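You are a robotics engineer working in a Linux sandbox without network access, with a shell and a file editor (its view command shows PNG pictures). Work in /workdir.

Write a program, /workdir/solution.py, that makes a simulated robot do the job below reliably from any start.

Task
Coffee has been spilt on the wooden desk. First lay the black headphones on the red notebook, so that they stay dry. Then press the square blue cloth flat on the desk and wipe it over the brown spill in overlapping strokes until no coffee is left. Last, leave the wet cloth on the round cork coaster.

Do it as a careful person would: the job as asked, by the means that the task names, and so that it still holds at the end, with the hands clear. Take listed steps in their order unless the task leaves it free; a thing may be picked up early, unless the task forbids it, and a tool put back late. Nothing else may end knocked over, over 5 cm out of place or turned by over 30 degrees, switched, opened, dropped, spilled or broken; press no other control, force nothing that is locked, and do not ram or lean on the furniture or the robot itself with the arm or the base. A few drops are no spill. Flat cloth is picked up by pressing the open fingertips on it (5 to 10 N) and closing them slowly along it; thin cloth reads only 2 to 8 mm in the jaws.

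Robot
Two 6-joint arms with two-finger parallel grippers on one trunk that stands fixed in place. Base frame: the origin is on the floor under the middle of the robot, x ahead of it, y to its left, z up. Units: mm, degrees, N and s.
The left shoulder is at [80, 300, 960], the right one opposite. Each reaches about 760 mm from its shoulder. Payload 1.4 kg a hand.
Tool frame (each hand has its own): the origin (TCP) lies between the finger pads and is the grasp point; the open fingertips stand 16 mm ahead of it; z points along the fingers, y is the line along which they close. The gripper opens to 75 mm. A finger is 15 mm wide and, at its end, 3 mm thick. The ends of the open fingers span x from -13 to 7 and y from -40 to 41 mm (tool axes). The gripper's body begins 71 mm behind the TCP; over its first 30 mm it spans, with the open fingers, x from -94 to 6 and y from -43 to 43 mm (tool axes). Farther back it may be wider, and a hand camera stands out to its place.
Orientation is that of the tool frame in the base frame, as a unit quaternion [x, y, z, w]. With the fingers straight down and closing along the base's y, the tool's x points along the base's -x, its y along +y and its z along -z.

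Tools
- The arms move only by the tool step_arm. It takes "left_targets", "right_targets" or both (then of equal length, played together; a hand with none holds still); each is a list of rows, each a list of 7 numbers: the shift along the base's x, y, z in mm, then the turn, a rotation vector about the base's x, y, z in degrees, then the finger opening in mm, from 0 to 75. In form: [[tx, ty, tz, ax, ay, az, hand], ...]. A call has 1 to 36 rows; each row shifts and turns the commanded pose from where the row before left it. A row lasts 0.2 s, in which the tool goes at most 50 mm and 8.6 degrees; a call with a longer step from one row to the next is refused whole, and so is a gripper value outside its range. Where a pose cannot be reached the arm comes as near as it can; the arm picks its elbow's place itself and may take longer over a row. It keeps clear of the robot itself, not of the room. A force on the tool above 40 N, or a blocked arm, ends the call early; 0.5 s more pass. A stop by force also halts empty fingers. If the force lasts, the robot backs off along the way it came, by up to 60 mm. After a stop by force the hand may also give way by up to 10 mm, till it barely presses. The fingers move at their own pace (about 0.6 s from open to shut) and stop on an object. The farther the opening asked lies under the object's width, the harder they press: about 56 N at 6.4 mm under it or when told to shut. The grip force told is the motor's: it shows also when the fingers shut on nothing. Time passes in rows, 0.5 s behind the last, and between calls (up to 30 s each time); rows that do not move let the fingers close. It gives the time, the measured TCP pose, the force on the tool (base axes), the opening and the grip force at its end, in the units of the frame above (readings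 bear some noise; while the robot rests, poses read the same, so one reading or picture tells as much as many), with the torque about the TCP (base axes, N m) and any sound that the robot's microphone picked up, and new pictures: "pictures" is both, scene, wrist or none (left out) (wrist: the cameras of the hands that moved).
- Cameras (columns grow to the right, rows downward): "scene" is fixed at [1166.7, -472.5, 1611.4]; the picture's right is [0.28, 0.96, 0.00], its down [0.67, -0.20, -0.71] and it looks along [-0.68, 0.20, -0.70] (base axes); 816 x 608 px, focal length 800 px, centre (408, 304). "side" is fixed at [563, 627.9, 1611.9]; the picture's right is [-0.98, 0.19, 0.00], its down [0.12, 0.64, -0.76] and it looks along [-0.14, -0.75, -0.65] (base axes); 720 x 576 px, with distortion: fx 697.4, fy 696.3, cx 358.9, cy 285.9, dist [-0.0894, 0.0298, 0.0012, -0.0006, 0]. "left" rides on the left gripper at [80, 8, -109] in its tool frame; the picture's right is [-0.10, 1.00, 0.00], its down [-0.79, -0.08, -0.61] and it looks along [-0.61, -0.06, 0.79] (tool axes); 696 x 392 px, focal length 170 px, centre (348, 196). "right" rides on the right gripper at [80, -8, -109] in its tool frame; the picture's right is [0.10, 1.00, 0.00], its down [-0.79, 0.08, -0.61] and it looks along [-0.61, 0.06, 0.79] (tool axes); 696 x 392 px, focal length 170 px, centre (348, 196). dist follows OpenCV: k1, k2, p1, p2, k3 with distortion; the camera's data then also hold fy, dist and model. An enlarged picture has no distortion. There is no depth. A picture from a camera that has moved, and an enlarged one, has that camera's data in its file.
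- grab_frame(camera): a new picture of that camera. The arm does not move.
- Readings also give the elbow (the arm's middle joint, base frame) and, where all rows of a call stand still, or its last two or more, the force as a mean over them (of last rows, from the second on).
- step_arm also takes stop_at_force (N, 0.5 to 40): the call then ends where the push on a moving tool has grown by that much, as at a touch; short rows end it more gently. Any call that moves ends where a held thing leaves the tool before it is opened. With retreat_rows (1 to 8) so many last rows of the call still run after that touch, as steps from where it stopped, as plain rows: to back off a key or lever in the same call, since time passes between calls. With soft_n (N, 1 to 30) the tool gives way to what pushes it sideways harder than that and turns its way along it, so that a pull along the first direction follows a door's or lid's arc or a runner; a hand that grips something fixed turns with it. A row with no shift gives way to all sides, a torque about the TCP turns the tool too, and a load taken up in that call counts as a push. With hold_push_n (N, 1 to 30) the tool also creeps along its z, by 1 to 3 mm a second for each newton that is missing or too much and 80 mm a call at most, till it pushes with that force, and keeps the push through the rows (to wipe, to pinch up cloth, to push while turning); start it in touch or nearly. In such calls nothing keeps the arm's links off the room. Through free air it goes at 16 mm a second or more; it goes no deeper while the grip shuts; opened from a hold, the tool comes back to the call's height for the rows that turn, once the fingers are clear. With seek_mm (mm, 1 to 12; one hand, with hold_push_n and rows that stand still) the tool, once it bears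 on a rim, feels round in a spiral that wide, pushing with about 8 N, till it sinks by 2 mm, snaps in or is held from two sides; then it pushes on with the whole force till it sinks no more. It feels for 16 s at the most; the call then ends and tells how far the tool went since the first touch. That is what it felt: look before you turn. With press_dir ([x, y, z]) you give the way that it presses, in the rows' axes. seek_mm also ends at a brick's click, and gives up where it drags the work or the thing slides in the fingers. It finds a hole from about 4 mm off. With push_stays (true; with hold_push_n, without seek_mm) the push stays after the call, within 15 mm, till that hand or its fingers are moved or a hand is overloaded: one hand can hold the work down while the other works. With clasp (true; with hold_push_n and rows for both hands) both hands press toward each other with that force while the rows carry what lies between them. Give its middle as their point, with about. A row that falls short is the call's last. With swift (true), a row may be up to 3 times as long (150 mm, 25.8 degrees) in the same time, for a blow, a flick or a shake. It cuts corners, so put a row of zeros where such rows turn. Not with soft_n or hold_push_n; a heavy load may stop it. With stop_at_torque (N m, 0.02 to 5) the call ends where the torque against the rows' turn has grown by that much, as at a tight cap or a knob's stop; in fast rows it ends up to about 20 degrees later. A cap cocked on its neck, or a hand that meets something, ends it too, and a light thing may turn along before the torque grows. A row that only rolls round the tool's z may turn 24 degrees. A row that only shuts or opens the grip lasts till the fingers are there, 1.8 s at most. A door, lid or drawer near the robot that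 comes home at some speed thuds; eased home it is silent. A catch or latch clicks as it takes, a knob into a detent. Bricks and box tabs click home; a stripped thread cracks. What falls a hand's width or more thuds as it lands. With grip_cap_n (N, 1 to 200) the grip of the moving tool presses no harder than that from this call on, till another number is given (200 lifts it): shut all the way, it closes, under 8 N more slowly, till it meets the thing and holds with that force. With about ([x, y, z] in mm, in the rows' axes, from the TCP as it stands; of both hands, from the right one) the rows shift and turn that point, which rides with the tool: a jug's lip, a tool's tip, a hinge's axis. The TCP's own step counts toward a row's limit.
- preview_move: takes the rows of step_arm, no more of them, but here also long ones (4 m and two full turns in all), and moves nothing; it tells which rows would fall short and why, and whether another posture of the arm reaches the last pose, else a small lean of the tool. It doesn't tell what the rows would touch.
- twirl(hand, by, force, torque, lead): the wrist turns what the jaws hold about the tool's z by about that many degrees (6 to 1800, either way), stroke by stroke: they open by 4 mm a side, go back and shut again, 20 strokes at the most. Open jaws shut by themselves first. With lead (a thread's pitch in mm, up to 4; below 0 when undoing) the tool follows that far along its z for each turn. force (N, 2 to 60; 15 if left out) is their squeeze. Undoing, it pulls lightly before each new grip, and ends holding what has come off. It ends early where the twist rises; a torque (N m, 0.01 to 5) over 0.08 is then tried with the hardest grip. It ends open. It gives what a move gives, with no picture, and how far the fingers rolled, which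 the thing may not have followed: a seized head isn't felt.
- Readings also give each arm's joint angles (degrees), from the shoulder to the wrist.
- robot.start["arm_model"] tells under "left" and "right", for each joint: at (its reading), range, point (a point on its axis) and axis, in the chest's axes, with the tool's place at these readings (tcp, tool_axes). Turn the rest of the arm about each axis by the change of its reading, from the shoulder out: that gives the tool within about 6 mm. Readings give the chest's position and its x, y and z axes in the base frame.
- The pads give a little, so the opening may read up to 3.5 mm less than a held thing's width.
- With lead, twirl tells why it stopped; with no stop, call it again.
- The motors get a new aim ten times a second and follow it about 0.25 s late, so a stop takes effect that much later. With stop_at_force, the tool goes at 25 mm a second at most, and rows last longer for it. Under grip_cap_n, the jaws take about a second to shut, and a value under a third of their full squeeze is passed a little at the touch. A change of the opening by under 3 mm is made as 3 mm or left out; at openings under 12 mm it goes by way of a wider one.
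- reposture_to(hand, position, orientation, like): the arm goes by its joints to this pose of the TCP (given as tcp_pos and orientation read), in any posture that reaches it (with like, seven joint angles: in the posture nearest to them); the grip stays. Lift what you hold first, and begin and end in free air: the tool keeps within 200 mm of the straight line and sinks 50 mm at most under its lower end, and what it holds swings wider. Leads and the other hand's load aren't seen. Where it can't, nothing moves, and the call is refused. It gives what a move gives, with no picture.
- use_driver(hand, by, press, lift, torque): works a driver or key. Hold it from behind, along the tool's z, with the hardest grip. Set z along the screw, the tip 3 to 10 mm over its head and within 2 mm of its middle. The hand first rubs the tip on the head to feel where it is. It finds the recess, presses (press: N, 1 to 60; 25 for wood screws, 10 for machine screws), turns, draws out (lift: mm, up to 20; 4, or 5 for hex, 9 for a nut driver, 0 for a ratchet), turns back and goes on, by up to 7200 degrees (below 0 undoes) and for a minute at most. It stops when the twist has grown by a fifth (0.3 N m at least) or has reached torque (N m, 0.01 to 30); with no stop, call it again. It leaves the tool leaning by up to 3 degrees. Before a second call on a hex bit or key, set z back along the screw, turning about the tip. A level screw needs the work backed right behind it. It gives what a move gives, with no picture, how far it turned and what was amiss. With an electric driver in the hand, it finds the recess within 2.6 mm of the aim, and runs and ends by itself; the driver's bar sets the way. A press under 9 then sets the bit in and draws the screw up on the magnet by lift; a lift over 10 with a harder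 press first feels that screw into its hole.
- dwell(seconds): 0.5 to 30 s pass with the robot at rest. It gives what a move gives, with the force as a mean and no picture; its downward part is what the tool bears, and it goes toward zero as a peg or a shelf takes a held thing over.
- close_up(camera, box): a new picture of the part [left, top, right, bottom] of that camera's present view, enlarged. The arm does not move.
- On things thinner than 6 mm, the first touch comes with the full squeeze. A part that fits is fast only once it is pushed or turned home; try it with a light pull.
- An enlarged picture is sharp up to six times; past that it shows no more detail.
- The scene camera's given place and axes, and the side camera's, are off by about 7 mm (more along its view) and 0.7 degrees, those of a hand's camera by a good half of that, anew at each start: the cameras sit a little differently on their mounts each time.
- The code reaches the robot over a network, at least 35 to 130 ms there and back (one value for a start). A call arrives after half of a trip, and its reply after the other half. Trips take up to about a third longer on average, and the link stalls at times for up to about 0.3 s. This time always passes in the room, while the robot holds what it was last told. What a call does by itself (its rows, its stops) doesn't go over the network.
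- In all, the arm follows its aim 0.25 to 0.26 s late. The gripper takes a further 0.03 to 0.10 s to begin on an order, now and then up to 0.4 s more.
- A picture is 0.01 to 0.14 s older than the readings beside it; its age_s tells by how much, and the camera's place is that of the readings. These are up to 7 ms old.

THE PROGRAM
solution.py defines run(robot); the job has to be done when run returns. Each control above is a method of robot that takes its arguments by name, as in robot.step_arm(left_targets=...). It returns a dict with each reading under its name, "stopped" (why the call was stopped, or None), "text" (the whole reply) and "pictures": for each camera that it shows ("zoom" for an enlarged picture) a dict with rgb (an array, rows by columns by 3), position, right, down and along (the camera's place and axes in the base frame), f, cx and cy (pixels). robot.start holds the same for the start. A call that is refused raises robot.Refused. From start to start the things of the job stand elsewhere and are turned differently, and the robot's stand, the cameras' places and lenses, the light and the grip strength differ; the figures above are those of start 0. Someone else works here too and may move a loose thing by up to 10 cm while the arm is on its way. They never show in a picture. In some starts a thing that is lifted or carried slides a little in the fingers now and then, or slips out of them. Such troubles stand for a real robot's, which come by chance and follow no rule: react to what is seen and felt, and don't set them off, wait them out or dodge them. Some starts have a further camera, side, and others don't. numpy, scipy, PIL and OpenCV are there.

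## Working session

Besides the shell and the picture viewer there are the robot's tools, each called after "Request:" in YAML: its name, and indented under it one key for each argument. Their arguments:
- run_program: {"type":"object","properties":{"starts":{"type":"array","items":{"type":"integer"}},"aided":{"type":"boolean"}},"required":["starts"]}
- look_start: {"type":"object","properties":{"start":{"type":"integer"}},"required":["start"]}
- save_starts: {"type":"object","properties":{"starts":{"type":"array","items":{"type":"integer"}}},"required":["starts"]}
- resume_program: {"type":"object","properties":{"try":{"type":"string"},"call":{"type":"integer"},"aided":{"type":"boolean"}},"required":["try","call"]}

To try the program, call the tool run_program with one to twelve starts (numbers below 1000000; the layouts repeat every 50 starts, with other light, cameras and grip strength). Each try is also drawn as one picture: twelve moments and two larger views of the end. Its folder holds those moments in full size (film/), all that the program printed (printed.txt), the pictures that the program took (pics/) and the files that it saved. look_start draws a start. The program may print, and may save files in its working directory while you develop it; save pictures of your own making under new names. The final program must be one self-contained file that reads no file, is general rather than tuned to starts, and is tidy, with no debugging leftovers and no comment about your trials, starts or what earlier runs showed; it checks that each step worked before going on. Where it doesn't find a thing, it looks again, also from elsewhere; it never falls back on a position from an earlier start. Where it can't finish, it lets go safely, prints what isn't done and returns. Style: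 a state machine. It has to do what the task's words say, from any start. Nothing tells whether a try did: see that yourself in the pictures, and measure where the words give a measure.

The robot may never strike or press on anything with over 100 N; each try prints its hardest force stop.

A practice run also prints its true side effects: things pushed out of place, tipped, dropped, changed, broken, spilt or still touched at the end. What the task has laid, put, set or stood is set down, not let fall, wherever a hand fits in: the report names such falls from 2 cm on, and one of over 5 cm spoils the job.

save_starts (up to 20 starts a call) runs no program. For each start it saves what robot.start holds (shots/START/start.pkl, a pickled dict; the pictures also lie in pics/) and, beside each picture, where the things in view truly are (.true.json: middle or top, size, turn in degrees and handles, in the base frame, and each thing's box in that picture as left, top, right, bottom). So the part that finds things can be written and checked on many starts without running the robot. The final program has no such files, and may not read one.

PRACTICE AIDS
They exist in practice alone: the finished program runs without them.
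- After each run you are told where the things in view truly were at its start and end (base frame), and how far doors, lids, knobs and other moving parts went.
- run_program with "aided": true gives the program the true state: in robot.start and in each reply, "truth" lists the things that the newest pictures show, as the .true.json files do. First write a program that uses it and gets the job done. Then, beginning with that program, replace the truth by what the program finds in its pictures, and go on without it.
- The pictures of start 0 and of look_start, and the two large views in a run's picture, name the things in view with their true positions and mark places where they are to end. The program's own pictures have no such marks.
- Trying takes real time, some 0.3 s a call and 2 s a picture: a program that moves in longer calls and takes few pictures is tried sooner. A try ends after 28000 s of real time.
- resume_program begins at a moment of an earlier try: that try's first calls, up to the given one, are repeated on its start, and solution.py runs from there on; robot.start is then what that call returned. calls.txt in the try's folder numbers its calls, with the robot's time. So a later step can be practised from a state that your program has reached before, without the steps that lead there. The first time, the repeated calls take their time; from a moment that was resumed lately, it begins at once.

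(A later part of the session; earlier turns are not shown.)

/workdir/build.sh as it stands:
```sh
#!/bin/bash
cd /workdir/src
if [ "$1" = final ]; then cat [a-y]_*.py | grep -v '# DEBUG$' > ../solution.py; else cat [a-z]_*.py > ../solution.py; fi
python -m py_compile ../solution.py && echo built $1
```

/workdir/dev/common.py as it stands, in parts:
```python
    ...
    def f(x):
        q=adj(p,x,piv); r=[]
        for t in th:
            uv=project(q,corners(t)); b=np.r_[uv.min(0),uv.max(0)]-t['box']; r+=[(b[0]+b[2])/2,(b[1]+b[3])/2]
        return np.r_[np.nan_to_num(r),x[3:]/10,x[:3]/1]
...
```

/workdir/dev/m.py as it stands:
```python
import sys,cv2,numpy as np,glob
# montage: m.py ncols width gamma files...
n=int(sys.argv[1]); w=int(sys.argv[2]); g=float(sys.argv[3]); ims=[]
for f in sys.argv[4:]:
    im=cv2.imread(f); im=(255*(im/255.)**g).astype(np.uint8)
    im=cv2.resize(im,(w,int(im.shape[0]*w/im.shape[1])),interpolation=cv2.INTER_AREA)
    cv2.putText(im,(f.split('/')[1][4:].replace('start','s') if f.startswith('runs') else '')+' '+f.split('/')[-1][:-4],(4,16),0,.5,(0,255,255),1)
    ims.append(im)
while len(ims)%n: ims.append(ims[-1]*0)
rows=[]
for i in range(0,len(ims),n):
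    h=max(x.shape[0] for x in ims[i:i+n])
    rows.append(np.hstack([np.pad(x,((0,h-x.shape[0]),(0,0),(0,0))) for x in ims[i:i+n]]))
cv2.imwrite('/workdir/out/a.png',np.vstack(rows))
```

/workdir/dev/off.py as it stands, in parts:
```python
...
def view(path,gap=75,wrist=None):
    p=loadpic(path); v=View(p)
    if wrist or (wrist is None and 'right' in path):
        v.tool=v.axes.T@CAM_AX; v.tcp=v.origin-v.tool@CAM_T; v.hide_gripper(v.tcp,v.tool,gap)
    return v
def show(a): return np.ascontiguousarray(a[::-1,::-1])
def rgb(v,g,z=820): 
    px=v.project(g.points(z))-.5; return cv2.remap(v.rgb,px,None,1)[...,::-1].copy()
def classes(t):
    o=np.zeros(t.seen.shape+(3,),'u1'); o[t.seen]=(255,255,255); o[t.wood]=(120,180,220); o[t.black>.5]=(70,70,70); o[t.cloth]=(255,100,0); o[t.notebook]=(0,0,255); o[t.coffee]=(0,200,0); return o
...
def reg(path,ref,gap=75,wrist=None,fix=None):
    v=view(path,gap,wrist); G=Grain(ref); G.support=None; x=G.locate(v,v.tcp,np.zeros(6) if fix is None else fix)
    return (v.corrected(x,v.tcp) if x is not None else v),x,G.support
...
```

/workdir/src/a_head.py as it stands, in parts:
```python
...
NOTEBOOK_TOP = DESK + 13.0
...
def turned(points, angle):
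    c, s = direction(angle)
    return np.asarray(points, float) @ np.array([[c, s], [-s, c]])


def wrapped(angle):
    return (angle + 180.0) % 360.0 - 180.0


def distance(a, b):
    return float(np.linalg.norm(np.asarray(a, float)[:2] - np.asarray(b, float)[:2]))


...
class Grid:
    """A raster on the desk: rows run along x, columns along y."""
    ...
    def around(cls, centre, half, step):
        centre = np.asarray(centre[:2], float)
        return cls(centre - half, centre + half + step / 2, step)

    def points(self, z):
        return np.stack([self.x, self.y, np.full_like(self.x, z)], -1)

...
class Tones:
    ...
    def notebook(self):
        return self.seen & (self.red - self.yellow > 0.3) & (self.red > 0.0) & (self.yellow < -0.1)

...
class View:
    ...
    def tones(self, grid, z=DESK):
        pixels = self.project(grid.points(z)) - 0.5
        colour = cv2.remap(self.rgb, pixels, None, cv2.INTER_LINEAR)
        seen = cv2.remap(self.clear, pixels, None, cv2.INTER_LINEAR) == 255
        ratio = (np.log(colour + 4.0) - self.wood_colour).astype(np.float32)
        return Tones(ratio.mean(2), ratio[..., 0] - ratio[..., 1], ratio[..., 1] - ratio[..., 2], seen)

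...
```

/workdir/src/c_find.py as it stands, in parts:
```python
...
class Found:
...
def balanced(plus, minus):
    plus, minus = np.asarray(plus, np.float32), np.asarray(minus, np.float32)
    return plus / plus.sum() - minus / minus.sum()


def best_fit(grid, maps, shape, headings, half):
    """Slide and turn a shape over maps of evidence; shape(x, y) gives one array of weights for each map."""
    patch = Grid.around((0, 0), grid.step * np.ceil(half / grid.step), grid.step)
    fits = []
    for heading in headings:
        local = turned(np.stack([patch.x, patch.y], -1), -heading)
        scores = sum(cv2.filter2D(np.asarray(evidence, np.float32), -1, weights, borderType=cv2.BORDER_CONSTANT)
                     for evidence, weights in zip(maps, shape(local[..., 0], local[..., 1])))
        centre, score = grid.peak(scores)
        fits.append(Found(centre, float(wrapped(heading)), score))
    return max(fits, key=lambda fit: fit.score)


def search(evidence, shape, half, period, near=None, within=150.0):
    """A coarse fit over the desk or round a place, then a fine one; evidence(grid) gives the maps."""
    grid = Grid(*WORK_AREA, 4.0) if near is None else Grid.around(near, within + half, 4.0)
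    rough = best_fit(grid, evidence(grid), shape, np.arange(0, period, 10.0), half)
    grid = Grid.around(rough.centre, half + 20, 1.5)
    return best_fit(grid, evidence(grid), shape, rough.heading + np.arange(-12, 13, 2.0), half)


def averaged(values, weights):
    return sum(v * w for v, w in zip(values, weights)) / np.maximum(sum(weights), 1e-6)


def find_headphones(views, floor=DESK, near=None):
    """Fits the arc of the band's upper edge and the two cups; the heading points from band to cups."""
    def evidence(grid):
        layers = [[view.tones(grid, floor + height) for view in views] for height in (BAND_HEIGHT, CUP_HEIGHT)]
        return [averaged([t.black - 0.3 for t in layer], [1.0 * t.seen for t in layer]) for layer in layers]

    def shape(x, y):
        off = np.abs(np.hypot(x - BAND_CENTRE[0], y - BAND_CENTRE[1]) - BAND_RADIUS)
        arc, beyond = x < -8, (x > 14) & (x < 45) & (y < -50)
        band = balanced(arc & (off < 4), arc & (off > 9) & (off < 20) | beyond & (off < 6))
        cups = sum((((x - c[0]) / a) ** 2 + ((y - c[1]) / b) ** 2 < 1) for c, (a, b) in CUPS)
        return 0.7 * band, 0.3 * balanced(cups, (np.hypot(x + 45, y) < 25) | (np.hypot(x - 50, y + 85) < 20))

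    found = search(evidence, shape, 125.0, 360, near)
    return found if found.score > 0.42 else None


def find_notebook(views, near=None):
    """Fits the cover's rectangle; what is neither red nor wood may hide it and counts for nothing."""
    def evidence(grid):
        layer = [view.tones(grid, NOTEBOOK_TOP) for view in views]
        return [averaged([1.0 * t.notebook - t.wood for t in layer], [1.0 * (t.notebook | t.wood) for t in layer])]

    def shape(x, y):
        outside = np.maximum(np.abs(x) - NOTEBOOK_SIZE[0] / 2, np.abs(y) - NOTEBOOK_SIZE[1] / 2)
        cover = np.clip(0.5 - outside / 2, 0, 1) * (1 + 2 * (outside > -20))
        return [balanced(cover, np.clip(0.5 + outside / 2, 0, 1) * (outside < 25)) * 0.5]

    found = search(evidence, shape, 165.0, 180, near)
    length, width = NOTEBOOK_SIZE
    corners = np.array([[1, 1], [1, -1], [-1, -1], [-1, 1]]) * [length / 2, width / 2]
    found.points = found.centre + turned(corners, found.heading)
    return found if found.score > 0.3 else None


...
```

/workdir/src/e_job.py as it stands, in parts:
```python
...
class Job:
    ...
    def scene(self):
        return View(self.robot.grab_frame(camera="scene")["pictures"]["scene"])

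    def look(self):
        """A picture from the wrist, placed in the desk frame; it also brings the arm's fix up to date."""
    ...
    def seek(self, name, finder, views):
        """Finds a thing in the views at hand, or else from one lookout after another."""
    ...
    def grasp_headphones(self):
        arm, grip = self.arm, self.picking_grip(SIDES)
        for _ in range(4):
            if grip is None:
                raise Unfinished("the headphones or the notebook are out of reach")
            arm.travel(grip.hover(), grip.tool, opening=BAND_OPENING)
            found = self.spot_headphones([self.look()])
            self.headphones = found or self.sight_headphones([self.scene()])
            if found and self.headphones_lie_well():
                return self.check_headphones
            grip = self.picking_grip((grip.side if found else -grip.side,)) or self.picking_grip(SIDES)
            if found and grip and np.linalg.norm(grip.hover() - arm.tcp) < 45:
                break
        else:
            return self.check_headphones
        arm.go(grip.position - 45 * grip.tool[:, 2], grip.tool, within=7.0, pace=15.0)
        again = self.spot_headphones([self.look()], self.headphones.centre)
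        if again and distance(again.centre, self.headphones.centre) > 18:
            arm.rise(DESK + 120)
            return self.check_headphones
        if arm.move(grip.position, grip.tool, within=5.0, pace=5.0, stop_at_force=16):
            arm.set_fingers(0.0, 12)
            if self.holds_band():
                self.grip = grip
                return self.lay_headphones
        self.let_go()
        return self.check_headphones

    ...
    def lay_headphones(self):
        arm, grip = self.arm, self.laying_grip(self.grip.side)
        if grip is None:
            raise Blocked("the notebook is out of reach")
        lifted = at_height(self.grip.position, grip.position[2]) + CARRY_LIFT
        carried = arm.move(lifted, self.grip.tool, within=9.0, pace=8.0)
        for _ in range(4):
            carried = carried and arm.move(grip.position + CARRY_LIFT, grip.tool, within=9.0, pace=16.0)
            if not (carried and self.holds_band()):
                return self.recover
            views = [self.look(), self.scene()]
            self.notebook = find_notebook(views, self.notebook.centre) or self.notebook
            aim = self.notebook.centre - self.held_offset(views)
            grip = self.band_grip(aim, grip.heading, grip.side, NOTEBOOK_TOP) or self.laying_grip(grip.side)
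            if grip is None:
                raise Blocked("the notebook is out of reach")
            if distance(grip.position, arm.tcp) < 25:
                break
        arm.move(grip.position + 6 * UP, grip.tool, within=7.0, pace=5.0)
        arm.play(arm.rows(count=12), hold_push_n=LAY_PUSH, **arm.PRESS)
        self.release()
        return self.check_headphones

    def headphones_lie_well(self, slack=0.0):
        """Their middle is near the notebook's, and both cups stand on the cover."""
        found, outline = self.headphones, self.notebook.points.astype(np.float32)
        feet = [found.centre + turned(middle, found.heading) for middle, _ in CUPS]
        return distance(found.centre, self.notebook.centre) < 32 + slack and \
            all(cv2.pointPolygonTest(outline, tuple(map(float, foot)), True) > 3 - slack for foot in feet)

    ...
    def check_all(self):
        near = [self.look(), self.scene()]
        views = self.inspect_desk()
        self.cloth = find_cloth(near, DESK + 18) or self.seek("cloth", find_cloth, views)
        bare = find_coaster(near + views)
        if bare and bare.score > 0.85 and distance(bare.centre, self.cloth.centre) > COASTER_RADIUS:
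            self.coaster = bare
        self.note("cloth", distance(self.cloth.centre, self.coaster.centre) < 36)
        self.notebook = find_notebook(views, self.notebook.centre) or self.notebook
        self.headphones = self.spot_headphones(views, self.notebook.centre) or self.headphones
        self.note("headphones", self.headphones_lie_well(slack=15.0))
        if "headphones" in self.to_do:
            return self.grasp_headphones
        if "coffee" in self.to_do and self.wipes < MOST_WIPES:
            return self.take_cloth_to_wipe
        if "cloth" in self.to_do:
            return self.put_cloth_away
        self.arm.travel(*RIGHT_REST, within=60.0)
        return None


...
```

View /workdir/out/a.png

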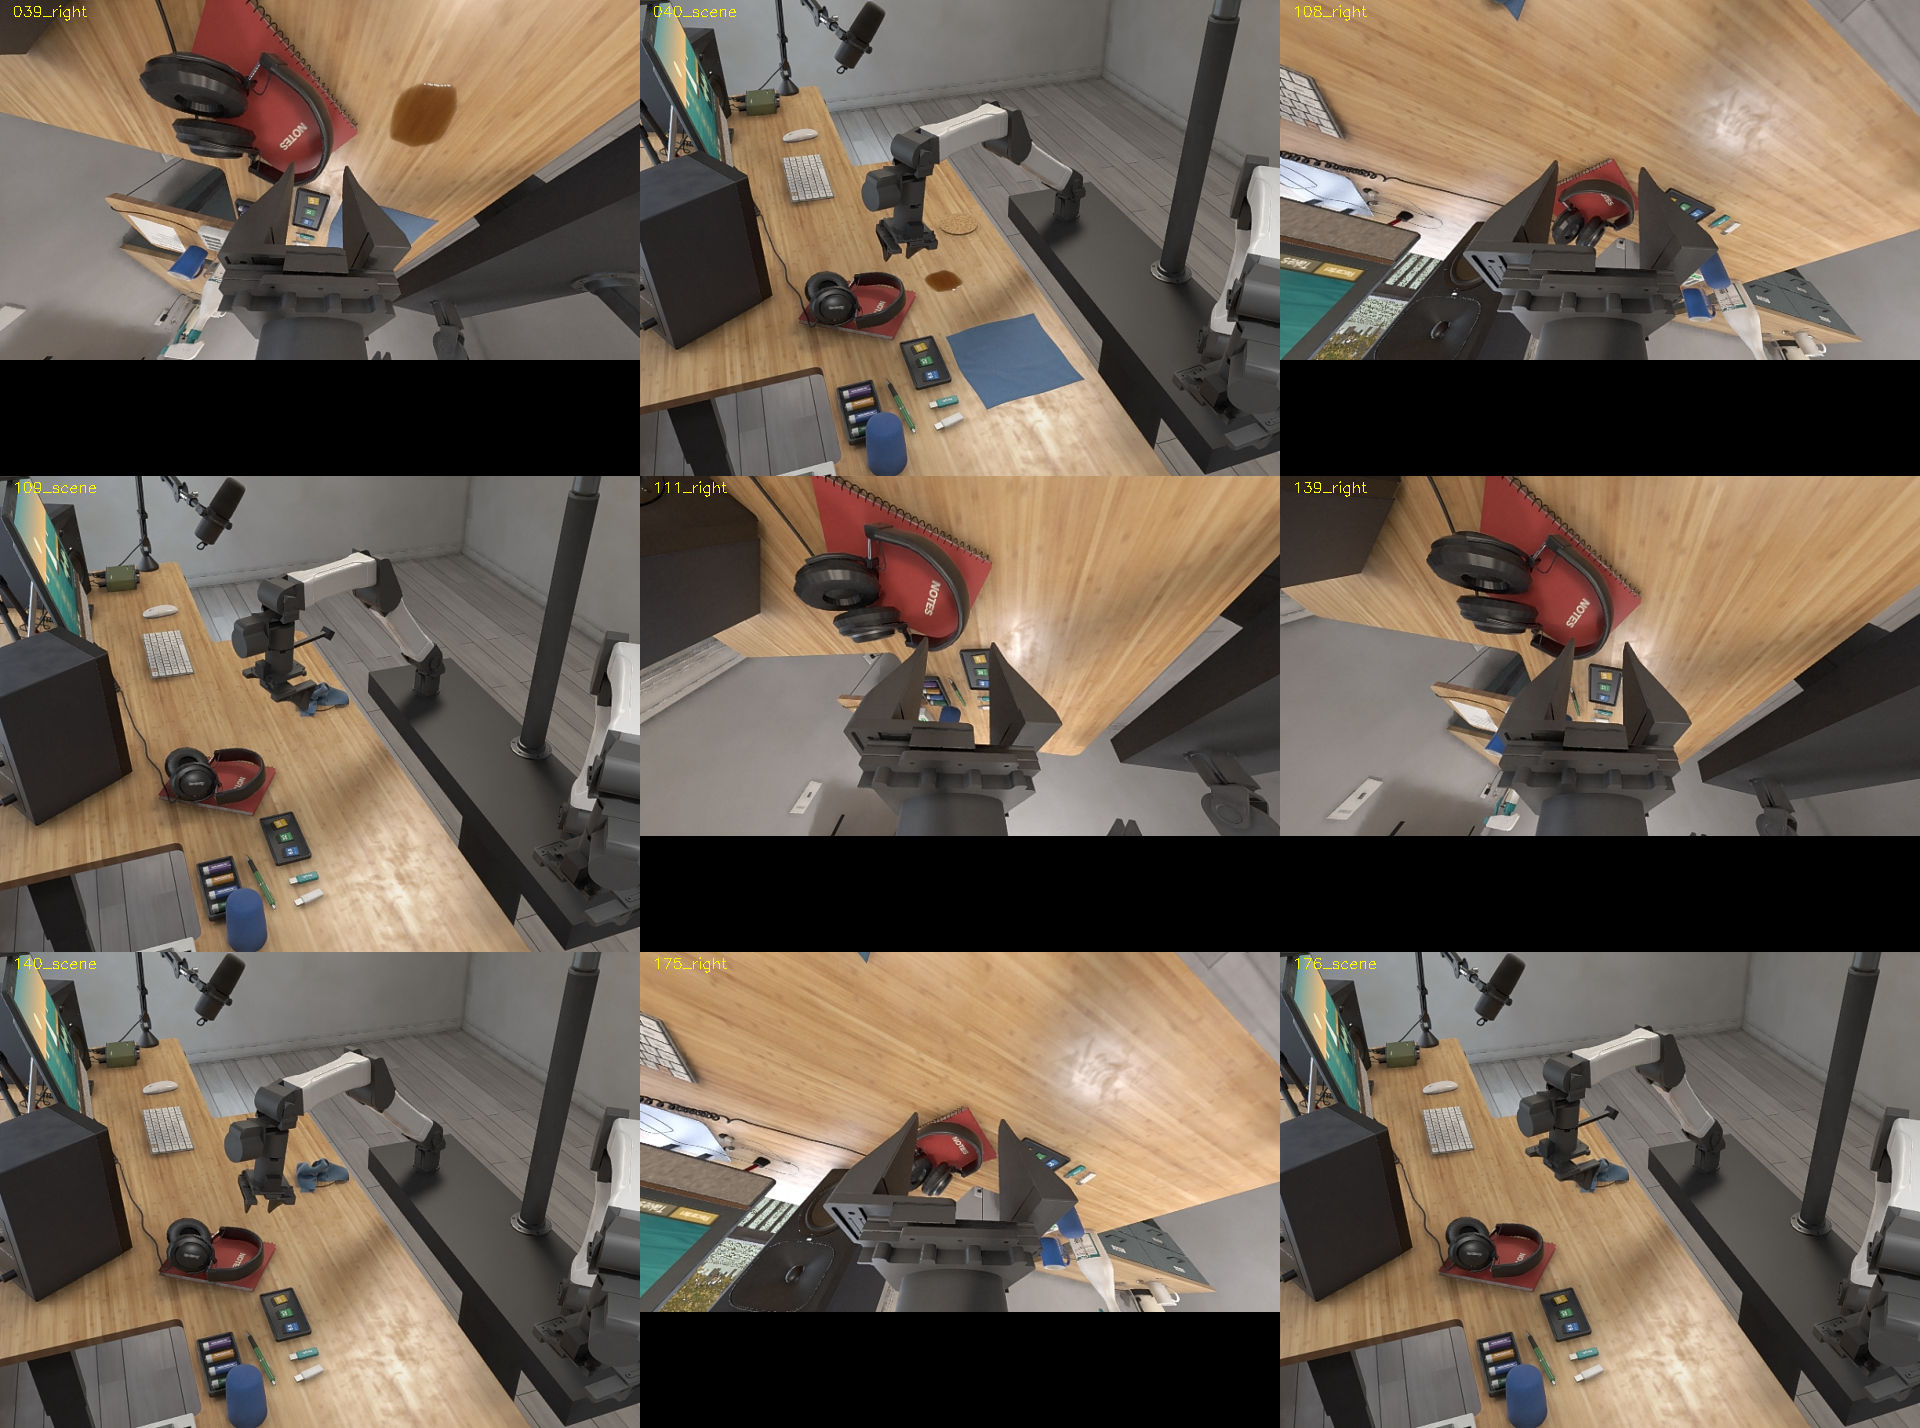

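```bash
cd /workdir/dev; cat > r43.py <<'E'
from off import *
d='/workdir/runs/022_start43/pics/'
ref=view(d+'004_scene.png')
def P(f): return None if f is None else (f.centre.round(0).tolist(),round(f.heading),round(f.score,2))
for r,s,gap in (('006','004',75),('039','040',45),('108','109',75),('111',None,58),('122','123',10),('139','140',75),('142','143',75),('172','173',45),('175','176',75)):
    w,x,sup=reg(d+r+'_right.png',ref,gap)
    vs=[w]+([view(d+s+'_scene.png')] if s else [])
    print(r,'fix',x,sup)
    print('   nb both',P(find_notebook(vs,np.array([622,-145.]))),'wrist',P(find_notebook(vs[:1],np.array([622,-145.]))),'scene',P(find_notebook(vs[-1:],np.array([622,-145.]))))
    print('   hp both',P(find_headphones(vs,NOTEBOOK_TOP,np.array([622,-145.]))),'wrist',P(find_headphones(vs[:1],NOTEBOOK_TOP,np.array([622,-145.]))),'scene',P(find_headphones(vs[-1:],NOTEBOOK_TOP,np.array([622,-145.]))))
E
python r43.py
```

```text
006 fix [ 1.8  3.4 -0.6 -6.  -0.5 -5.9] (341, 360)
   nb both ([618.0, -143.0], 148, 0.92) wrist ([614.0, -148.0], 146, 0.52) scene ([618.0, -142.0], 146, 0.9)
   hp both None wrist None scene ([672.0, -417.0], -2, 0.62)
039 fix [-3.2  2.8 -0.6 -6.5 -9.7 -8.2] (125, 126)
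   nb both ([617.0, -144.0], 146, 0.66) wrist ([616.0, -146.0], 150, 0.45) scene ([585.0, -139.0], 58, 0.5)
   hp both ([626.0, -138.0], -16, 0.6) wrist ([624.0, -134.0], -22, 0.55) scene ([624.0, -140.0], -12, 0.64)
108 fix [ -1.6   2.8  -0.4  -6.2 -10.7  -4.2] (242, 244)
   nb both ([591.0, -132.0], 56, 0.56) wrist ([614.0, -146.0], 148, 0.32) scene ([586.0, -138.0], 58, 0.51)
   hp both ([628.0, -136.0], -14, 0.58) wrist ([632.0, -134.0], -16, 0.43) scene ([624.0, -145.0], -22, 0.65)
111 fix [ -3.1   2.9  -0.7  -5.1 -11.2  -7.7] (109, 114)
   nb both ([620.0, -147.0], 146, 0.55) wrist ([620.0, -147.0], 146, 0.55) scene ([620.0, -147.0], 146, 0.55)
   hp both ([626.0, -134.0], -24, 0.66) wrist ([626.0, -134.0], -24, 0.66) scene ([626.0, -134.0], -24, 0.66)
122 fix [ -3.4   3.3  -0.4  -6.3 -11.8  -7.9] (125, 126)
   nb both ([618.0, -143.0], 146, 0.71) wrist ([616.0, -150.0], 146, 0.41) scene ([618.0, -142.0], 146, 0.64)
   hp both ([584.0, -165.0], -34, 0.47) wrist ([598.0, -122.0], -14, 0.48) scene ([584.0, -165.0], -34, 0.63)
139 fix [-3.2  3.3 -0.5 -5.3 -9.6 -9.7] (116, 118)
   nb both ([618.0, -144.0], 146, 0.69) wrist ([619.0, -147.0], 146, 0.55) scene ([592.0, -129.0], 56, 0.49)
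   hp both ([626.0, -141.0], -32, 0.72) wrist ([625.0, -142.0], -30, 0.59) scene ([626.0, -140.0], -36, 0.73)
142 fix [ -1.7   2.9  -0.3  -6.5 -10.2  -5.3] (233, 240)
   nb both ([592.0, -129.0], 56, 0.56) wrist ([610.0, -140.0], 34, 0.38) scene ([590.0, -130.0], 56, 0.49)
   hp both ([625.0, -142.0], -30, 0.67) wrist ([624.0, -144.0], -30, 0.51) scene ([626.0, -140.0], -36, 0.74)
172 fix [-3.1  3.  -0.5 -6.4 -8.7 -8. ] (136, 138)
   nb both ([618.0, -144.0], 146, 0.73) wrist ([618.0, -147.0], 146, 0.51) scene ([584.0, -142.0], 58, 0.54)
   hp both ([624.0, -152.0], -24, 0.73) wrist ([624.0, -152.0], -22, 0.6) scene ([625.0, -148.0], -24, 0.72)
175 fix [-1.8  2.9 -0.1 -6.4 -9.1 -5.3] (234, 238)
   nb both ([617.0, -142.0], 146, 0.59) wrist ([565.0, -111.0], 170, 0.36) scene ([584.0, -142.0], 58, 0.53)
   hp both ([624.0, -152.0], -22, 0.65) wrist ([622.0, -153.0], -20, 0.48) scene ([626.0, -148.0], -22, 0.73)
```

```bash
cd /workdir/dev; cat > r43b.py <<'E'
from off import *
d='/workdir/runs/022_start43/pics/'
ref=view(d+'004_scene.png'); g=Grid.around((618,-144),190,1.0); ims=[[],[]]
def box(im,c,h,col):
    p=np.array(c)+turned(np.array([[1,1],[1,-1],[-1,-1],[-1,1]])*[105,77.5],h); p=((p-g.low)/g.step)[:,::-1]
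    cv2.polylines(im,[p.astype('i4')],True,col,1)
for v in (ref,view(d+'109_scene.png'),reg(d+'108_right.png',ref)[0],reg(d+'039_right.png',ref,45)[0]):
    for row,im in zip(ims,(rgb(v,g,NOTEBOOK_TOP),classes(v.tones(g,NOTEBOOK_TOP)))):
        box(im,(618,-144),146,(0,255,0)); box(im,(591,-132),56,(255,0,255)); row.append(show(im))
cv2.imwrite('/workdir/out/a.png',np.vstack([np.hstack(r) for r in ims]))
E
python r43b.py
```

```text
(no output)
```

View /workdir/out/a.png

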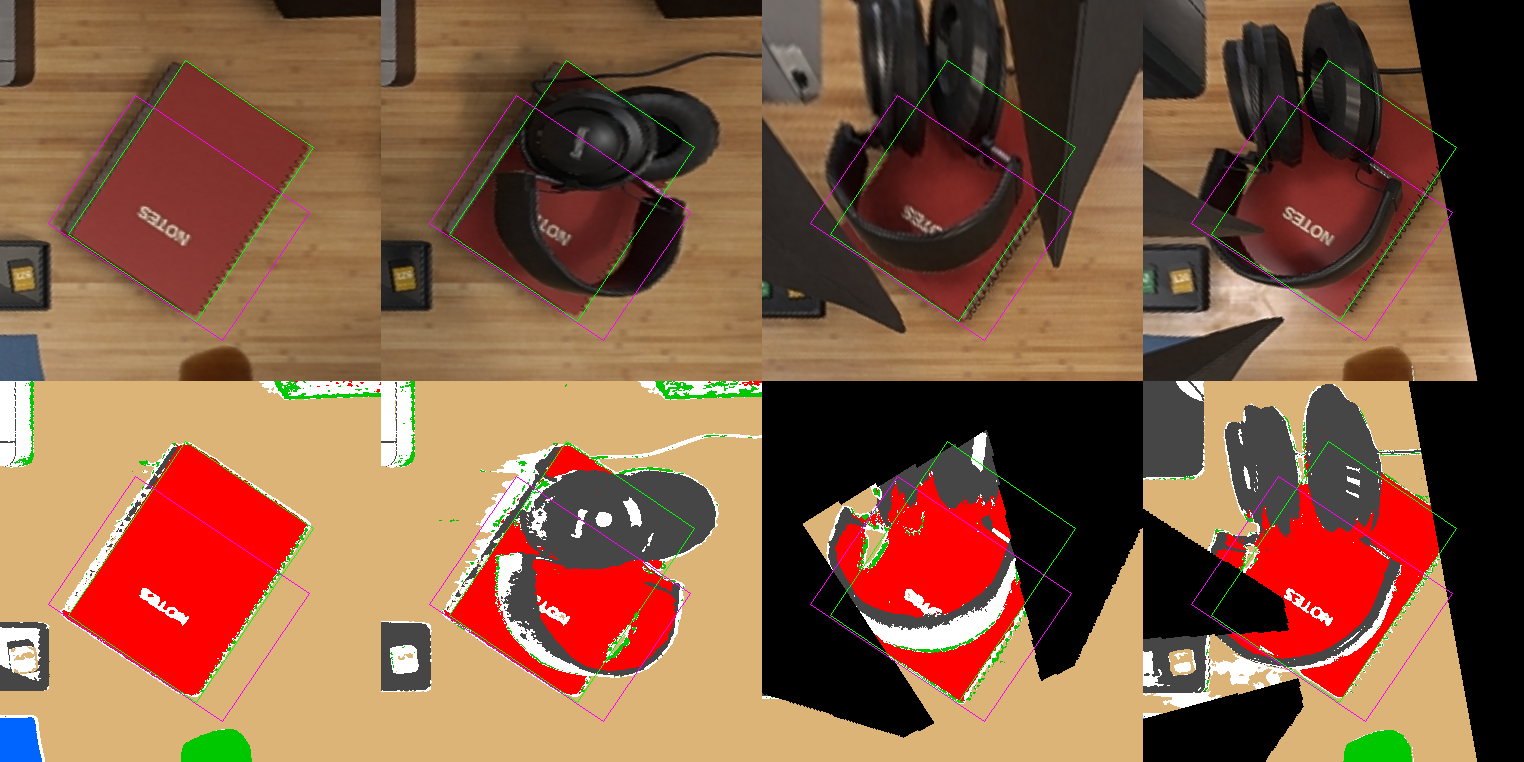

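```bash
cd /workdir/dev; cat > nb.py <<'E'
from off import *
from multiprocessing import Pool
def evid(views,dark):
    def evidence(grid):
        layer=[v.tones(grid,NOTEBOOK_TOP) for v in views]
        nb=[t.notebook&(t.light>dark) for t in layer]
        return [averaged([1.0*n-t.wood for n,t in zip(nb,layer)],[1.0*(n|t.wood) for n,t in zip(nb,layer)])]
    return evidence
def shape(x,y):
    outside=np.maximum(np.abs(x)-105,np.abs(y)-77.5)
    cover=np.clip(0.5-outside/2,0,1)*(1+2*(outside>-20))
    return [balanced(cover,np.clip(0.5+outside/2,0,1)*(outside<25))*0.5]
def fit(e,heads,near):
    g=Grid.around(near,315,4.0); r=best_fit(g,e(g),shape,heads,165.); g=Grid.around(r.centre,185,1.5)
    return best_fit(g,e(g),shape,r.heading+np.arange(-12,13,2.),165.)
def one(run):
    cv2.setNumThreads(1)
    R=sorted(glob.glob(run+'/pics/*_right.png'));Sc=sorted(glob.glob(run+'/pics/*_scene.png'))
    ref=view(Sc[1]); nb=find_notebook([ref,reg(R[1],ref)[0]])
    w=reg(R[-1],ref)[0]; vs=[w,view(Sc[-1])]
    g=Grid.around(nb.centre,60,2.); t=ref.tones(g,NOTEBOOK_TOP); lv=np.median(t.light[t.notebook]) if t.notebook.any() else 0
    g=Grid.around(nb.centre,150,2.); t=vs[1].tones(g,NOTEBOOK_TOP); loc=turned(np.stack([g.x,g.y],-1)-nb.centre,-nb.heading); out=np.maximum(abs(loc[...,0])-105,abs(loc[...,1])-77.5)
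    pi=np.percentile(t.light[t.notebook&(out<-5)],[5,50]) if (t.notebook&(out<-5)).any() else [0,0]; o=t.light[t.notebook&(out>8)]
    s=f"{os.path.basename(run):13s} L={lv:.2f} in={pi[0]:.2f},{pi[1]:.2f} out={len(o):3d} {np.percentile(o,80) if len(o) else 0:5.2f} |"
    for dark in (-9,-1.45):
        e=evid(vs,dark); a=fit(e,np.arange(0,180,10.),nb.centre); b=fit(e,[nb.heading],nb.centre); c=fit(e,[nb.heading+90],nb.centre)
        s+=f" free {distance(a.centre,nb.centre):3.0f}mm {abs(wrapped(2*(a.heading-nb.heading)))/2:2.0f}d {a.score:.2f} held {distance(b.centre,nb.centre):3.0f}mm {b.score:.2f} x {b.score-c.score:5.2f} |"
    return s
runs=[r for p in ('016','020','021','022') for r in sorted(glob.glob(f'/workdir/runs/{p}_*'))]
with Pool(os.cpu_count()) as p: print('\n'.join(p.map(one,runs)))
E
time python nb.py
```

```text
016_start12   L=-0.52 in=-2.10,-0.94 out=120 -1.96 | free   2mm  0d 0.74 held   2mm 0.74 x  0.28 | free   2mm  0d 0.71 held   2mm 0.71 x  0.26 |
016_start13   L=-0.45 in=-2.27,-1.02 out=  6 -1.27 | free   5mm  0d 0.70 held   5mm 0.70 x  0.26 | free   4mm  0d 0.63 held   4mm 0.63 x  0.23 |
016_start15   L=-0.48 in=-2.08,-0.86 out=443 -1.87 | free   1mm  0d 0.66 held   1mm 0.66 x  0.16 | free   4mm  0d 0.66 held   4mm 0.66 x  0.19 |
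016_start17   L=-0.30 in=-2.18,-0.75 out= 94 -1.61 | free   1mm  0d 0.74 held   1mm 0.74 x  0.27 | free   1mm  0d 0.72 held   1mm 0.72 x  0.26 |
016_start19   L=-0.55 in=-1.60,-0.80 out=291 -1.87 | free   3mm  0d 0.72 held   3mm 0.72 x  0.31 | free   3mm  0d 0.70 held   4mm 0.70 x  0.30 |
016_start22   L=-0.37 in=-2.08,-0.92 out=365 -2.01 | free   2mm  2d 0.65 held   2mm 0.65 x  0.22 | free   2mm  2d 0.65 held   2mm 0.65 x  0.24 |
016_start23   L=-0.48 in=-1.64,-0.78 out=206 -1.62 | free   3mm  0d 0.59 held   3mm 0.59 x  0.10 | free   2mm  0d 0.62 held   2mm 0.62 x  0.13 |
016_start24   L=-0.55 in=-2.17,-0.80 out=119 -1.89 | free   1mm  0d 0.74 held   1mm 0.74 x  0.24 | free   2mm  0d 0.71 held   2mm 0.71 x  0.24 |
020_start103  L=-0.42 in=-2.14,-0.98 out= 56 -1.84 | free   2mm  0d 0.67 held   2mm 0.67 x  0.16 | free   1mm  0d 0.64 held   1mm 0.64 x  0.20 |
020_start50   L=-0.17 in=-2.04,-0.79 out=442 -1.78 | free   3mm  0d 0.71 held   4mm 0.71 x  0.20 | free   3mm  0d 0.69 held   4mm 0.69 x  0.20 |
020_start51   L=-0.54 in=-1.82,-0.90 out= 18 -1.75 | free   1mm  0d 0.74 held   1mm 0.74 x  0.25 | free   1mm  0d 0.70 held   1mm 0.70 x  0.23 |
020_start52   L=-0.55 in=-2.26,-1.09 out=306 -1.90 | free   0mm  2d 0.65 held   1mm 0.65 x  0.20 | free   2mm  0d 0.64 held   1mm 0.64 x  0.22 |
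020_start54   L=-0.46 in=-2.20,-0.95 out=254 -0.83 | free   2mm  0d 0.66 held   2mm 0.66 x  0.25 | free   2mm  0d 0.66 held   2mm 0.66 x  0.25 |
020_start56   L=-0.11 in=-2.17,-0.66 out=592 -1.31 | free   1mm  0d 0.67 held   1mm 0.67 x  0.27 | free   1mm  0d 0.63 held   1mm 0.63 x  0.22 |
020_start58   L=-0.42 in=-1.83,-1.18 out=503 -2.06 | free   5mm  0d 0.57 held   5mm 0.57 x  0.08 | free   4mm  0d 0.58 held   4mm 0.58 x  0.11 |
020_start66   L=-0.40 in=-2.18,-1.13 out=  5 -2.25 | free   4mm  2d 0.69 held   4mm 0.69 x  0.20 | free   2mm  2d 0.63 held   2mm 0.63 x  0.19 |
020_start71   L=-0.32 in=-1.67,-0.69 out=261 -1.74 | free   2mm  0d 0.74 held   2mm 0.74 x  0.27 | free   2mm  0d 0.75 held   2mm 0.75 x  0.28 |
020_start76   L=-0.39 in=-1.76,-0.79 out=182 -1.68 | free   2mm  0d 0.73 held   2mm 0.73 x  0.24 | free   2mm  0d 0.72 held   2mm 0.72 x  0.25 |
021_start30   L=-0.48 in=-2.49,-0.85 out=152 -1.24 | free   6mm  2d 0.55 held   6mm 0.55 x  0.09 | free   5mm  2d 0.52 held   5mm 0.52 x  0.09 |
021_start31   L=-0.16 in=-2.26,-0.89 out=155 -1.17 | free   1mm  2d 0.72 held   1mm 0.72 x  0.26 | free   1mm  2d 0.70 held   1mm 0.70 x  0.25 |
021_start32   L=-0.44 in=-1.90,-0.88 out=  1 -1.84 | free   1mm  0d 0.78 held   1mm 0.78 x  0.33 | free   1mm  0d 0.74 held   1mm 0.74 x  0.30 |
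021_start33   L=-0.38 in=-1.85,-0.71 out= 90 -1.68 | free   2mm  0d 0.80 held   2mm 0.80 x  0.35 | free   2mm  0d 0.77 held   2mm 0.77 x  0.32 |
021_start34   L=-0.57 in=-2.01,-1.05 out=158 -1.91 | free   1mm  0d 0.73 held   1mm 0.73 x  0.26 | free   5mm  0d 0.70 held   5mm 0.70 x  0.28 |
021_start35   L=-0.61 in=-1.73,-0.85 out=194 -1.66 | free   4mm  2d 0.71 held   4mm 0.71 x  0.21 | free   4mm  2d 0.70 held   4mm 0.70 x  0.20 |
021_start36   L=-0.13 in=-2.24,-0.70 out=478 -1.95 | free   1mm  0d 0.66 held   1mm 0.66 x  0.26 | free   1mm  0d 0.66 held   1mm 0.66 x  0.25 |
021_start37   L=-0.07 in=-2.45,-0.72 out=617 -1.73 | free   4mm  0d 0.66 held   4mm 0.66 x  0.20 | free   4mm  0d 0.64 held   4mm 0.64 x  0.20 |
021_start38   L=-0.07 in=-2.07,-0.82 out=287 -2.04 | free   2mm  0d 0.71 held   2mm 0.71 x  0.31 | free   2mm  0d 0.67 held   2mm 0.67 x  0.29 |
021_start39   L=-0.42 in=-2.08,-0.97 out= 78 -0.83 | free   3mm  0d 0.67 held   3mm 0.67 x  0.20 | free   5mm  0d 0.62 held   5mm 0.62 x  0.16 |
022_start40   L=-0.31 in=-1.96,-0.82 out= 16 -1.77 | free   2mm  0d 0.78 held   2mm 0.78 x  0.32 | free   2mm  0d 0.73 held   2mm 0.73 x  0.27 |
022_start41   L=-0.51 in=-2.06,-0.91 out=358 -1.90 | free   4mm  0d 0.49 held   4mm 0.49 x  0.11 | free   2mm  0d 0.50 held   2mm 0.50 x  0.08 |
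022_start42   L=-0.29 in=-1.95,-0.80 out=373 -1.69 | free   3mm  0d 0.70 held   4mm 0.70 x  0.20 | free   4mm  0d 0.71 held   2mm 0.71 x  0.23 |
022_start43   L=-0.50 in=-1.58,-1.07 out=614 -1.88 | free   2mm  2d 0.59 held   2mm 0.59 x  0.01 | free   3mm  2d 0.62 held   3mm 0.62 x  0.09 |
022_start44   L=-0.54 in=-2.22,-0.98 out=189 -1.73 | free   4mm  0d 0.62 held   4mm 0.62 x  0.21 | free   4mm  0d 0.57 held   4mm 0.57 x  0.16 |
022_start45   L=-0.17 in=-1.91,-0.60 out=550 -1.97 | free   1mm  2d 0.73 held   1mm 0.73 x  0.24 | free   1mm  2d 0.68 held   1mm 0.68 x  0.21 |
022_start46   L=-0.34 in=-2.37,-1.09 out= 57 -2.01 | free   3mm  2d 0.60 held   3mm 0.60 x  0.13 | free   2mm  2d 0.57 held   2mm 0.57 x  0.14 |
022_start47   L=-0.44 in=-2.03,-1.06 out=293 -1.87 | free   2mm  0d 0.68 held   2mm 0.68 x  0.17 | free   3mm  0d 0.66 held   3mm 0.66 x  0.19 |
022_start48   L=-0.16 in=-2.22,-0.79 out=136 -1.99 | free   2mm  2d 0.70 held   2mm 0.70 x  0.24 | free   1mm  0d 0.67 held   1mm 0.67 x  0.26 |
022_start49   L=-0.17 in=-2.35,-0.68 out=375 -1.83 | free   3mm  0d 0.73 held   3mm 0.73 x  0.27 | free   3mm  0d 0.69 held   3mm 0.69 x  0.24 |
real	0m19.622s
user	0m36.002s
sys	0m0.715s
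```

```bash
cd /workdir; python - <<'E'
def edit(p,pairs):
    s=open(p).read()
    for a,b in pairs:
        assert s.count(a)==1,(a,s.count(a)); s=s.replace(a,b)
    open(p,'w').write(s)
edit('src/c_find.py',[
('def search(evidence, shape, half, period, near=None, within=150.0):','def search(evidence, shape, half, headings, near=None, within=150.0):'),
('shape, np.arange(0, period, 10.0), half)','shape, headings, half)'),
('search(evidence, shape, 125.0, 360, near)','search(evidence, shape, 125.0, range(0, 360, 10), near)'),
('''def find_notebook(views, near=None):
    """Fits the cover's rectangle; what is neither red nor wood may hide it and counts for nothing."""
''','''def find_notebook(views, known=None):
    """Fits the cover's rectangle; what is neither red nor wood may hide it and counts for nothing.

    A partly hidden cover also fits crosswise, so a known heading is kept unless another fits clearly better.
    """
'''),
('''    found = search(evidence, shape, 165.0, 180, near)
''','''    found = search(evidence, shape, 165.0, range(0, 180, 10), known.centre if known else None)
    if known:
        unturned = search(evidence, shape, 165.0, [known.heading], known.centre)
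        found = unturned if unturned.score > found.score - 0.12 else found
'''),
])
edit('src/e_job.py',[
('''            self.notebook = find_notebook(views, self.notebook.centre) or self.notebook
            aim''','''            self.notebook = find_notebook(views, self.notebook) or self.notebook
            aim'''),
('''    def headphones_lie_well(self, slack=0.0):
        """Their middle is near the notebook's, and both cups stand on the cover."""
        found, outline = self.headphones, self.notebook.points.astype(np.float32)
''','''    def headphones_lie_well(self):
        """Their middle is near the notebook's and both cups stand on the cover; once wiping began, roughly so."""
        found, outline = self.headphones, self.notebook.points.astype(np.float32)
        slack = 15.0 if self.wipes else 0.0
'''),
('''        views = [self.look(), self.scene()]
        self.notebook = self.seek("notebook", find_notebook, views)
''','''        views = [self.look(), self.scene()]
        self.notebook = find_notebook(views, self.notebook) or self.seek("notebook", find_notebook, views)
'''),
('''        self.notebook = find_notebook(views, self.notebook.centre) or self.notebook
        self.headphones =''','''        self.notebook = find_notebook(views, self.notebook) or self.notebook
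        self.headphones ='''),
('self.headphones_lie_well(slack=15.0)','self.headphones_lie_well()'),
])
E
./build.sh final; cd dev; cat > r43.py <<'E'
from off import *
d='/workdir/runs/022_start43/pics/'
ref=view(d+'004_scene.png'); nb=find_notebook([ref])
def P(f): return None if f is None else (f.centre.round(0).tolist(),round(f.heading),round(f.score,2))
for r,s,gap in (('039','040',45),('108','109',75),('139','140',75),('142','143',75),('175','176',75)):
    vs=[reg(d+r+'_right.png',ref,gap)[0],view(d+s+'_scene.png')]
    print(r,P(find_notebook(vs,nb)),P(find_notebook(vs[1:],nb)))
for sh,h in (((90,0),0),((0,-95),40),((-60,70),90),((20,10),25)):
    print('moved',sh,h,P(find_notebook([ref],Found(nb.centre+sh,nb.heading+h))))
E
python r43.py; cd ..; for s in 30 35 38; do awk '{printf "%s%s ", $2,substr($4,1,1)}' runs/021_start$s/calls.txt; echo; echo; done
```

```text
built final
039 ([617.0, -144.0], 146, 0.66) ([618.0, -140.0], 146, 0.46)
108 ([617.0, -143.0], 146, 0.56) ([618.0, -141.0], 146, 0.46)
139 ([618.0, -144.0], 146, 0.69) ([617.0, -142.0], 146, 0.48)
142 ([617.0, -143.0], 146, 0.55) ([617.0, -140.0], 146, 0.48)
175 ([617.0, -142.0], 146, 0.59) ([617.0, -142.0], 146, 0.52)
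moved (90, 0) 0 ([619.0, -142.0], 146, 0.9)
moved (0, -95) 40 ([620.0, -142.0], 146, 0.89)
moved (-60, 70) 90 ([620.0, -142.0], 146, 0.89)
moved (20, 10) 25 ([620.0, -142.0], 146, 0.89)
0.8s 2.7s 3.7s 3.8g 5.5s 5.6g 9.0s 11.2s 11.2g 13.3s 13.3g 16.2s 19.6s 21.4s 22.6s 26.6s 27.3s 27.4g 27.5g 29.4s 32.4s 33.3s 34.3s 35.2s 36.2s 38.0s 39.7s 39.8g 40.0g 43.7s 47.4s 48.3s 48.4g 48.5g 50.0s 50.0g 51.6s 52.4s 53.3s 54.0s 55.8s 63.7s 67.5s 67.5g 71.8s 75.5s 79.1s 82.3s 85.6s 89.2s 92.5s 96.1s 99.7s 105.8s 106.8s 108.6s 111.1s 113.7s 114.7s 114.7g 114.9g 118.3s 118.4g 118.6g 120.1s 120.1g 121.8s 122.5s 124.3s 128.4s 131.0s 132.0s 135.9s 136.0g 136.2g 139.4s 139.5g 139.7g 142.8s 144.8s 146.7s 148.9s 150.7s 151.6s 153.4s 155.2s 155.2g 155.4g 157.6s 157.7g 157.9g 162.1s 

2.4s 4.4s 6.7s 6.7g 8.5s 8.6g 13.4s 13.5g 15.5s 15.5g 18.6s 19.6s 23.0s 24.9s 26.0s 27.2s 30.6s 31.4s 32.1s 32.2g 32.4g 34.3s 37.3s 38.4s 39.4s 40.3s 41.3s 43.1s 45.1s 45.1g 45.3g 48.9s 52.4s 52.4g 52.6g 54.4s 54.5g 56.1s 57.9s 63.5s 64.4s 66.2s 69.6s 70.8s 72.4s 73.2s 73.3g 73.4g 75.2s 75.2g 76.9s 77.7s 79.4s 85.2s 89.2s 89.3g 93.8s 97.2s 100.8s 104.2s 107.6s 111.1s 114.5s 117.9s 121.5s 127.5s 128.4s 130.2s 133.0s 134.2s 136.4s 137.2s 137.3g 137.5g 140.4s 140.5g 140.7g 142.3s 142.4g 143.8s 145.6s 155.2s 157.8s 159.2s 163.4s 163.4g 163.6g 166.9s 167.0g 167.2g 170.3s 172.3s 174.4s 176.4s 178.2s 179.2s 181.0s 182.8s 182.9g 183.1g 185.9s 185.9g 186.2g 191.2s 

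0.8s 2.8s 4.6s 4.6g 6.5s 6.6g 11.1s 11.2g 13.2s 13.2g 16.3s 17.3s 21.0s 22.6s 24.2s 25.2s 27.0s 28.5s 28.6g 28.8g 30.3s 30.4g 32.4s 33.1s 33.2g 36.3s 37.3s 38.3s 41.9s 43.5s 44.5s 45.8s 49.8s 50.8s 50.8g 51.0g 52.7s 55.7s 56.6s 57.6s 58.6s 59.6s 61.3s 62.9s 63.0g 63.2g 65.9s 66.0g 66.1g 67.7s 67.8g 70.2s 71.2s 73.0s 78.8s 82.3s 82.4g 86.7s 90.4s 94.0s 97.4s 101.0s 104.7s 107.9s 111.7s 115.2s 121.4s 122.4s 124.2s 126.5s 128.9s 129.0g 129.2g 131.9s 131.9g 132.1g 133.5s 133.6g 135.3s 137.1s 143.1s 145.7s 146.6s 151.8s 151.9g 152.1g 155.3s 155.4g 155.6g 158.7s 160.4s 162.6s 164.6s 166.3s 167.3s 169.1s 170.9s 170.9g 171.1g 173.7s 173.8g 174.1g 177.9s 
```

```bash
cd /workdir; ls runs/021_start38/pics runs/021_start35/pics runs/021_start38/film | grep png | tr '\n' ' '; A=($(ls runs/021_start38/pics/*_right.png)); B=($(ls runs/021_start35/pics/*_right.png)); python dev/m.py 4 480 0.75 ${A[2]} ${A[3]} ${A[4]} ${A[5]} ${B[6]} ${B[7]} ${B[8]} ${B[9]}
```

```text
000_left.png 000_right.png 000_scene.png 000_side.png 005_scene.png 007_right.png 010_right.png 012_right.png 025_right.png 026_scene.png 037_right.png 038_scene.png 042_right.png 043_scene.png 045_right.png 058_right.png 059_scene.png 061_right.png 069_right.png 093_right.png 094_scene.png 096_right.png 097_scene.png 099_right.png 108_right.png 109_scene.png 111_right.png 112_scene.png 122_right.png 123_scene.png 125_right.png 126_scene.png 00_0s.png 01_16s.png 02_29s.png 03_50s.png 04_63s.png 05_71s.png 06_94s.png 07_115s.png 08_129s.png 09_152s.png 10_165s.png 11_178s.png 000_left.png 000_right.png 000_scene.png 000_side.png 004_scene.png 006_right.png 009_right.png 011_right.png 023_right.png 024_scene.png 026_right.png 029_right.png 042_right.png 043_scene.png 054_right.png 055_scene.png 057_right.png 058_scene.png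 060_right.png 068_right.png 090_right.png 091_scene.png 093_right.png 094_scene.png 096_right.png 105_right.png 106_scene.png 108_right.png 109_scene.png 119_right.png 120_scene.png 122_right.png 123_scene.png 
```

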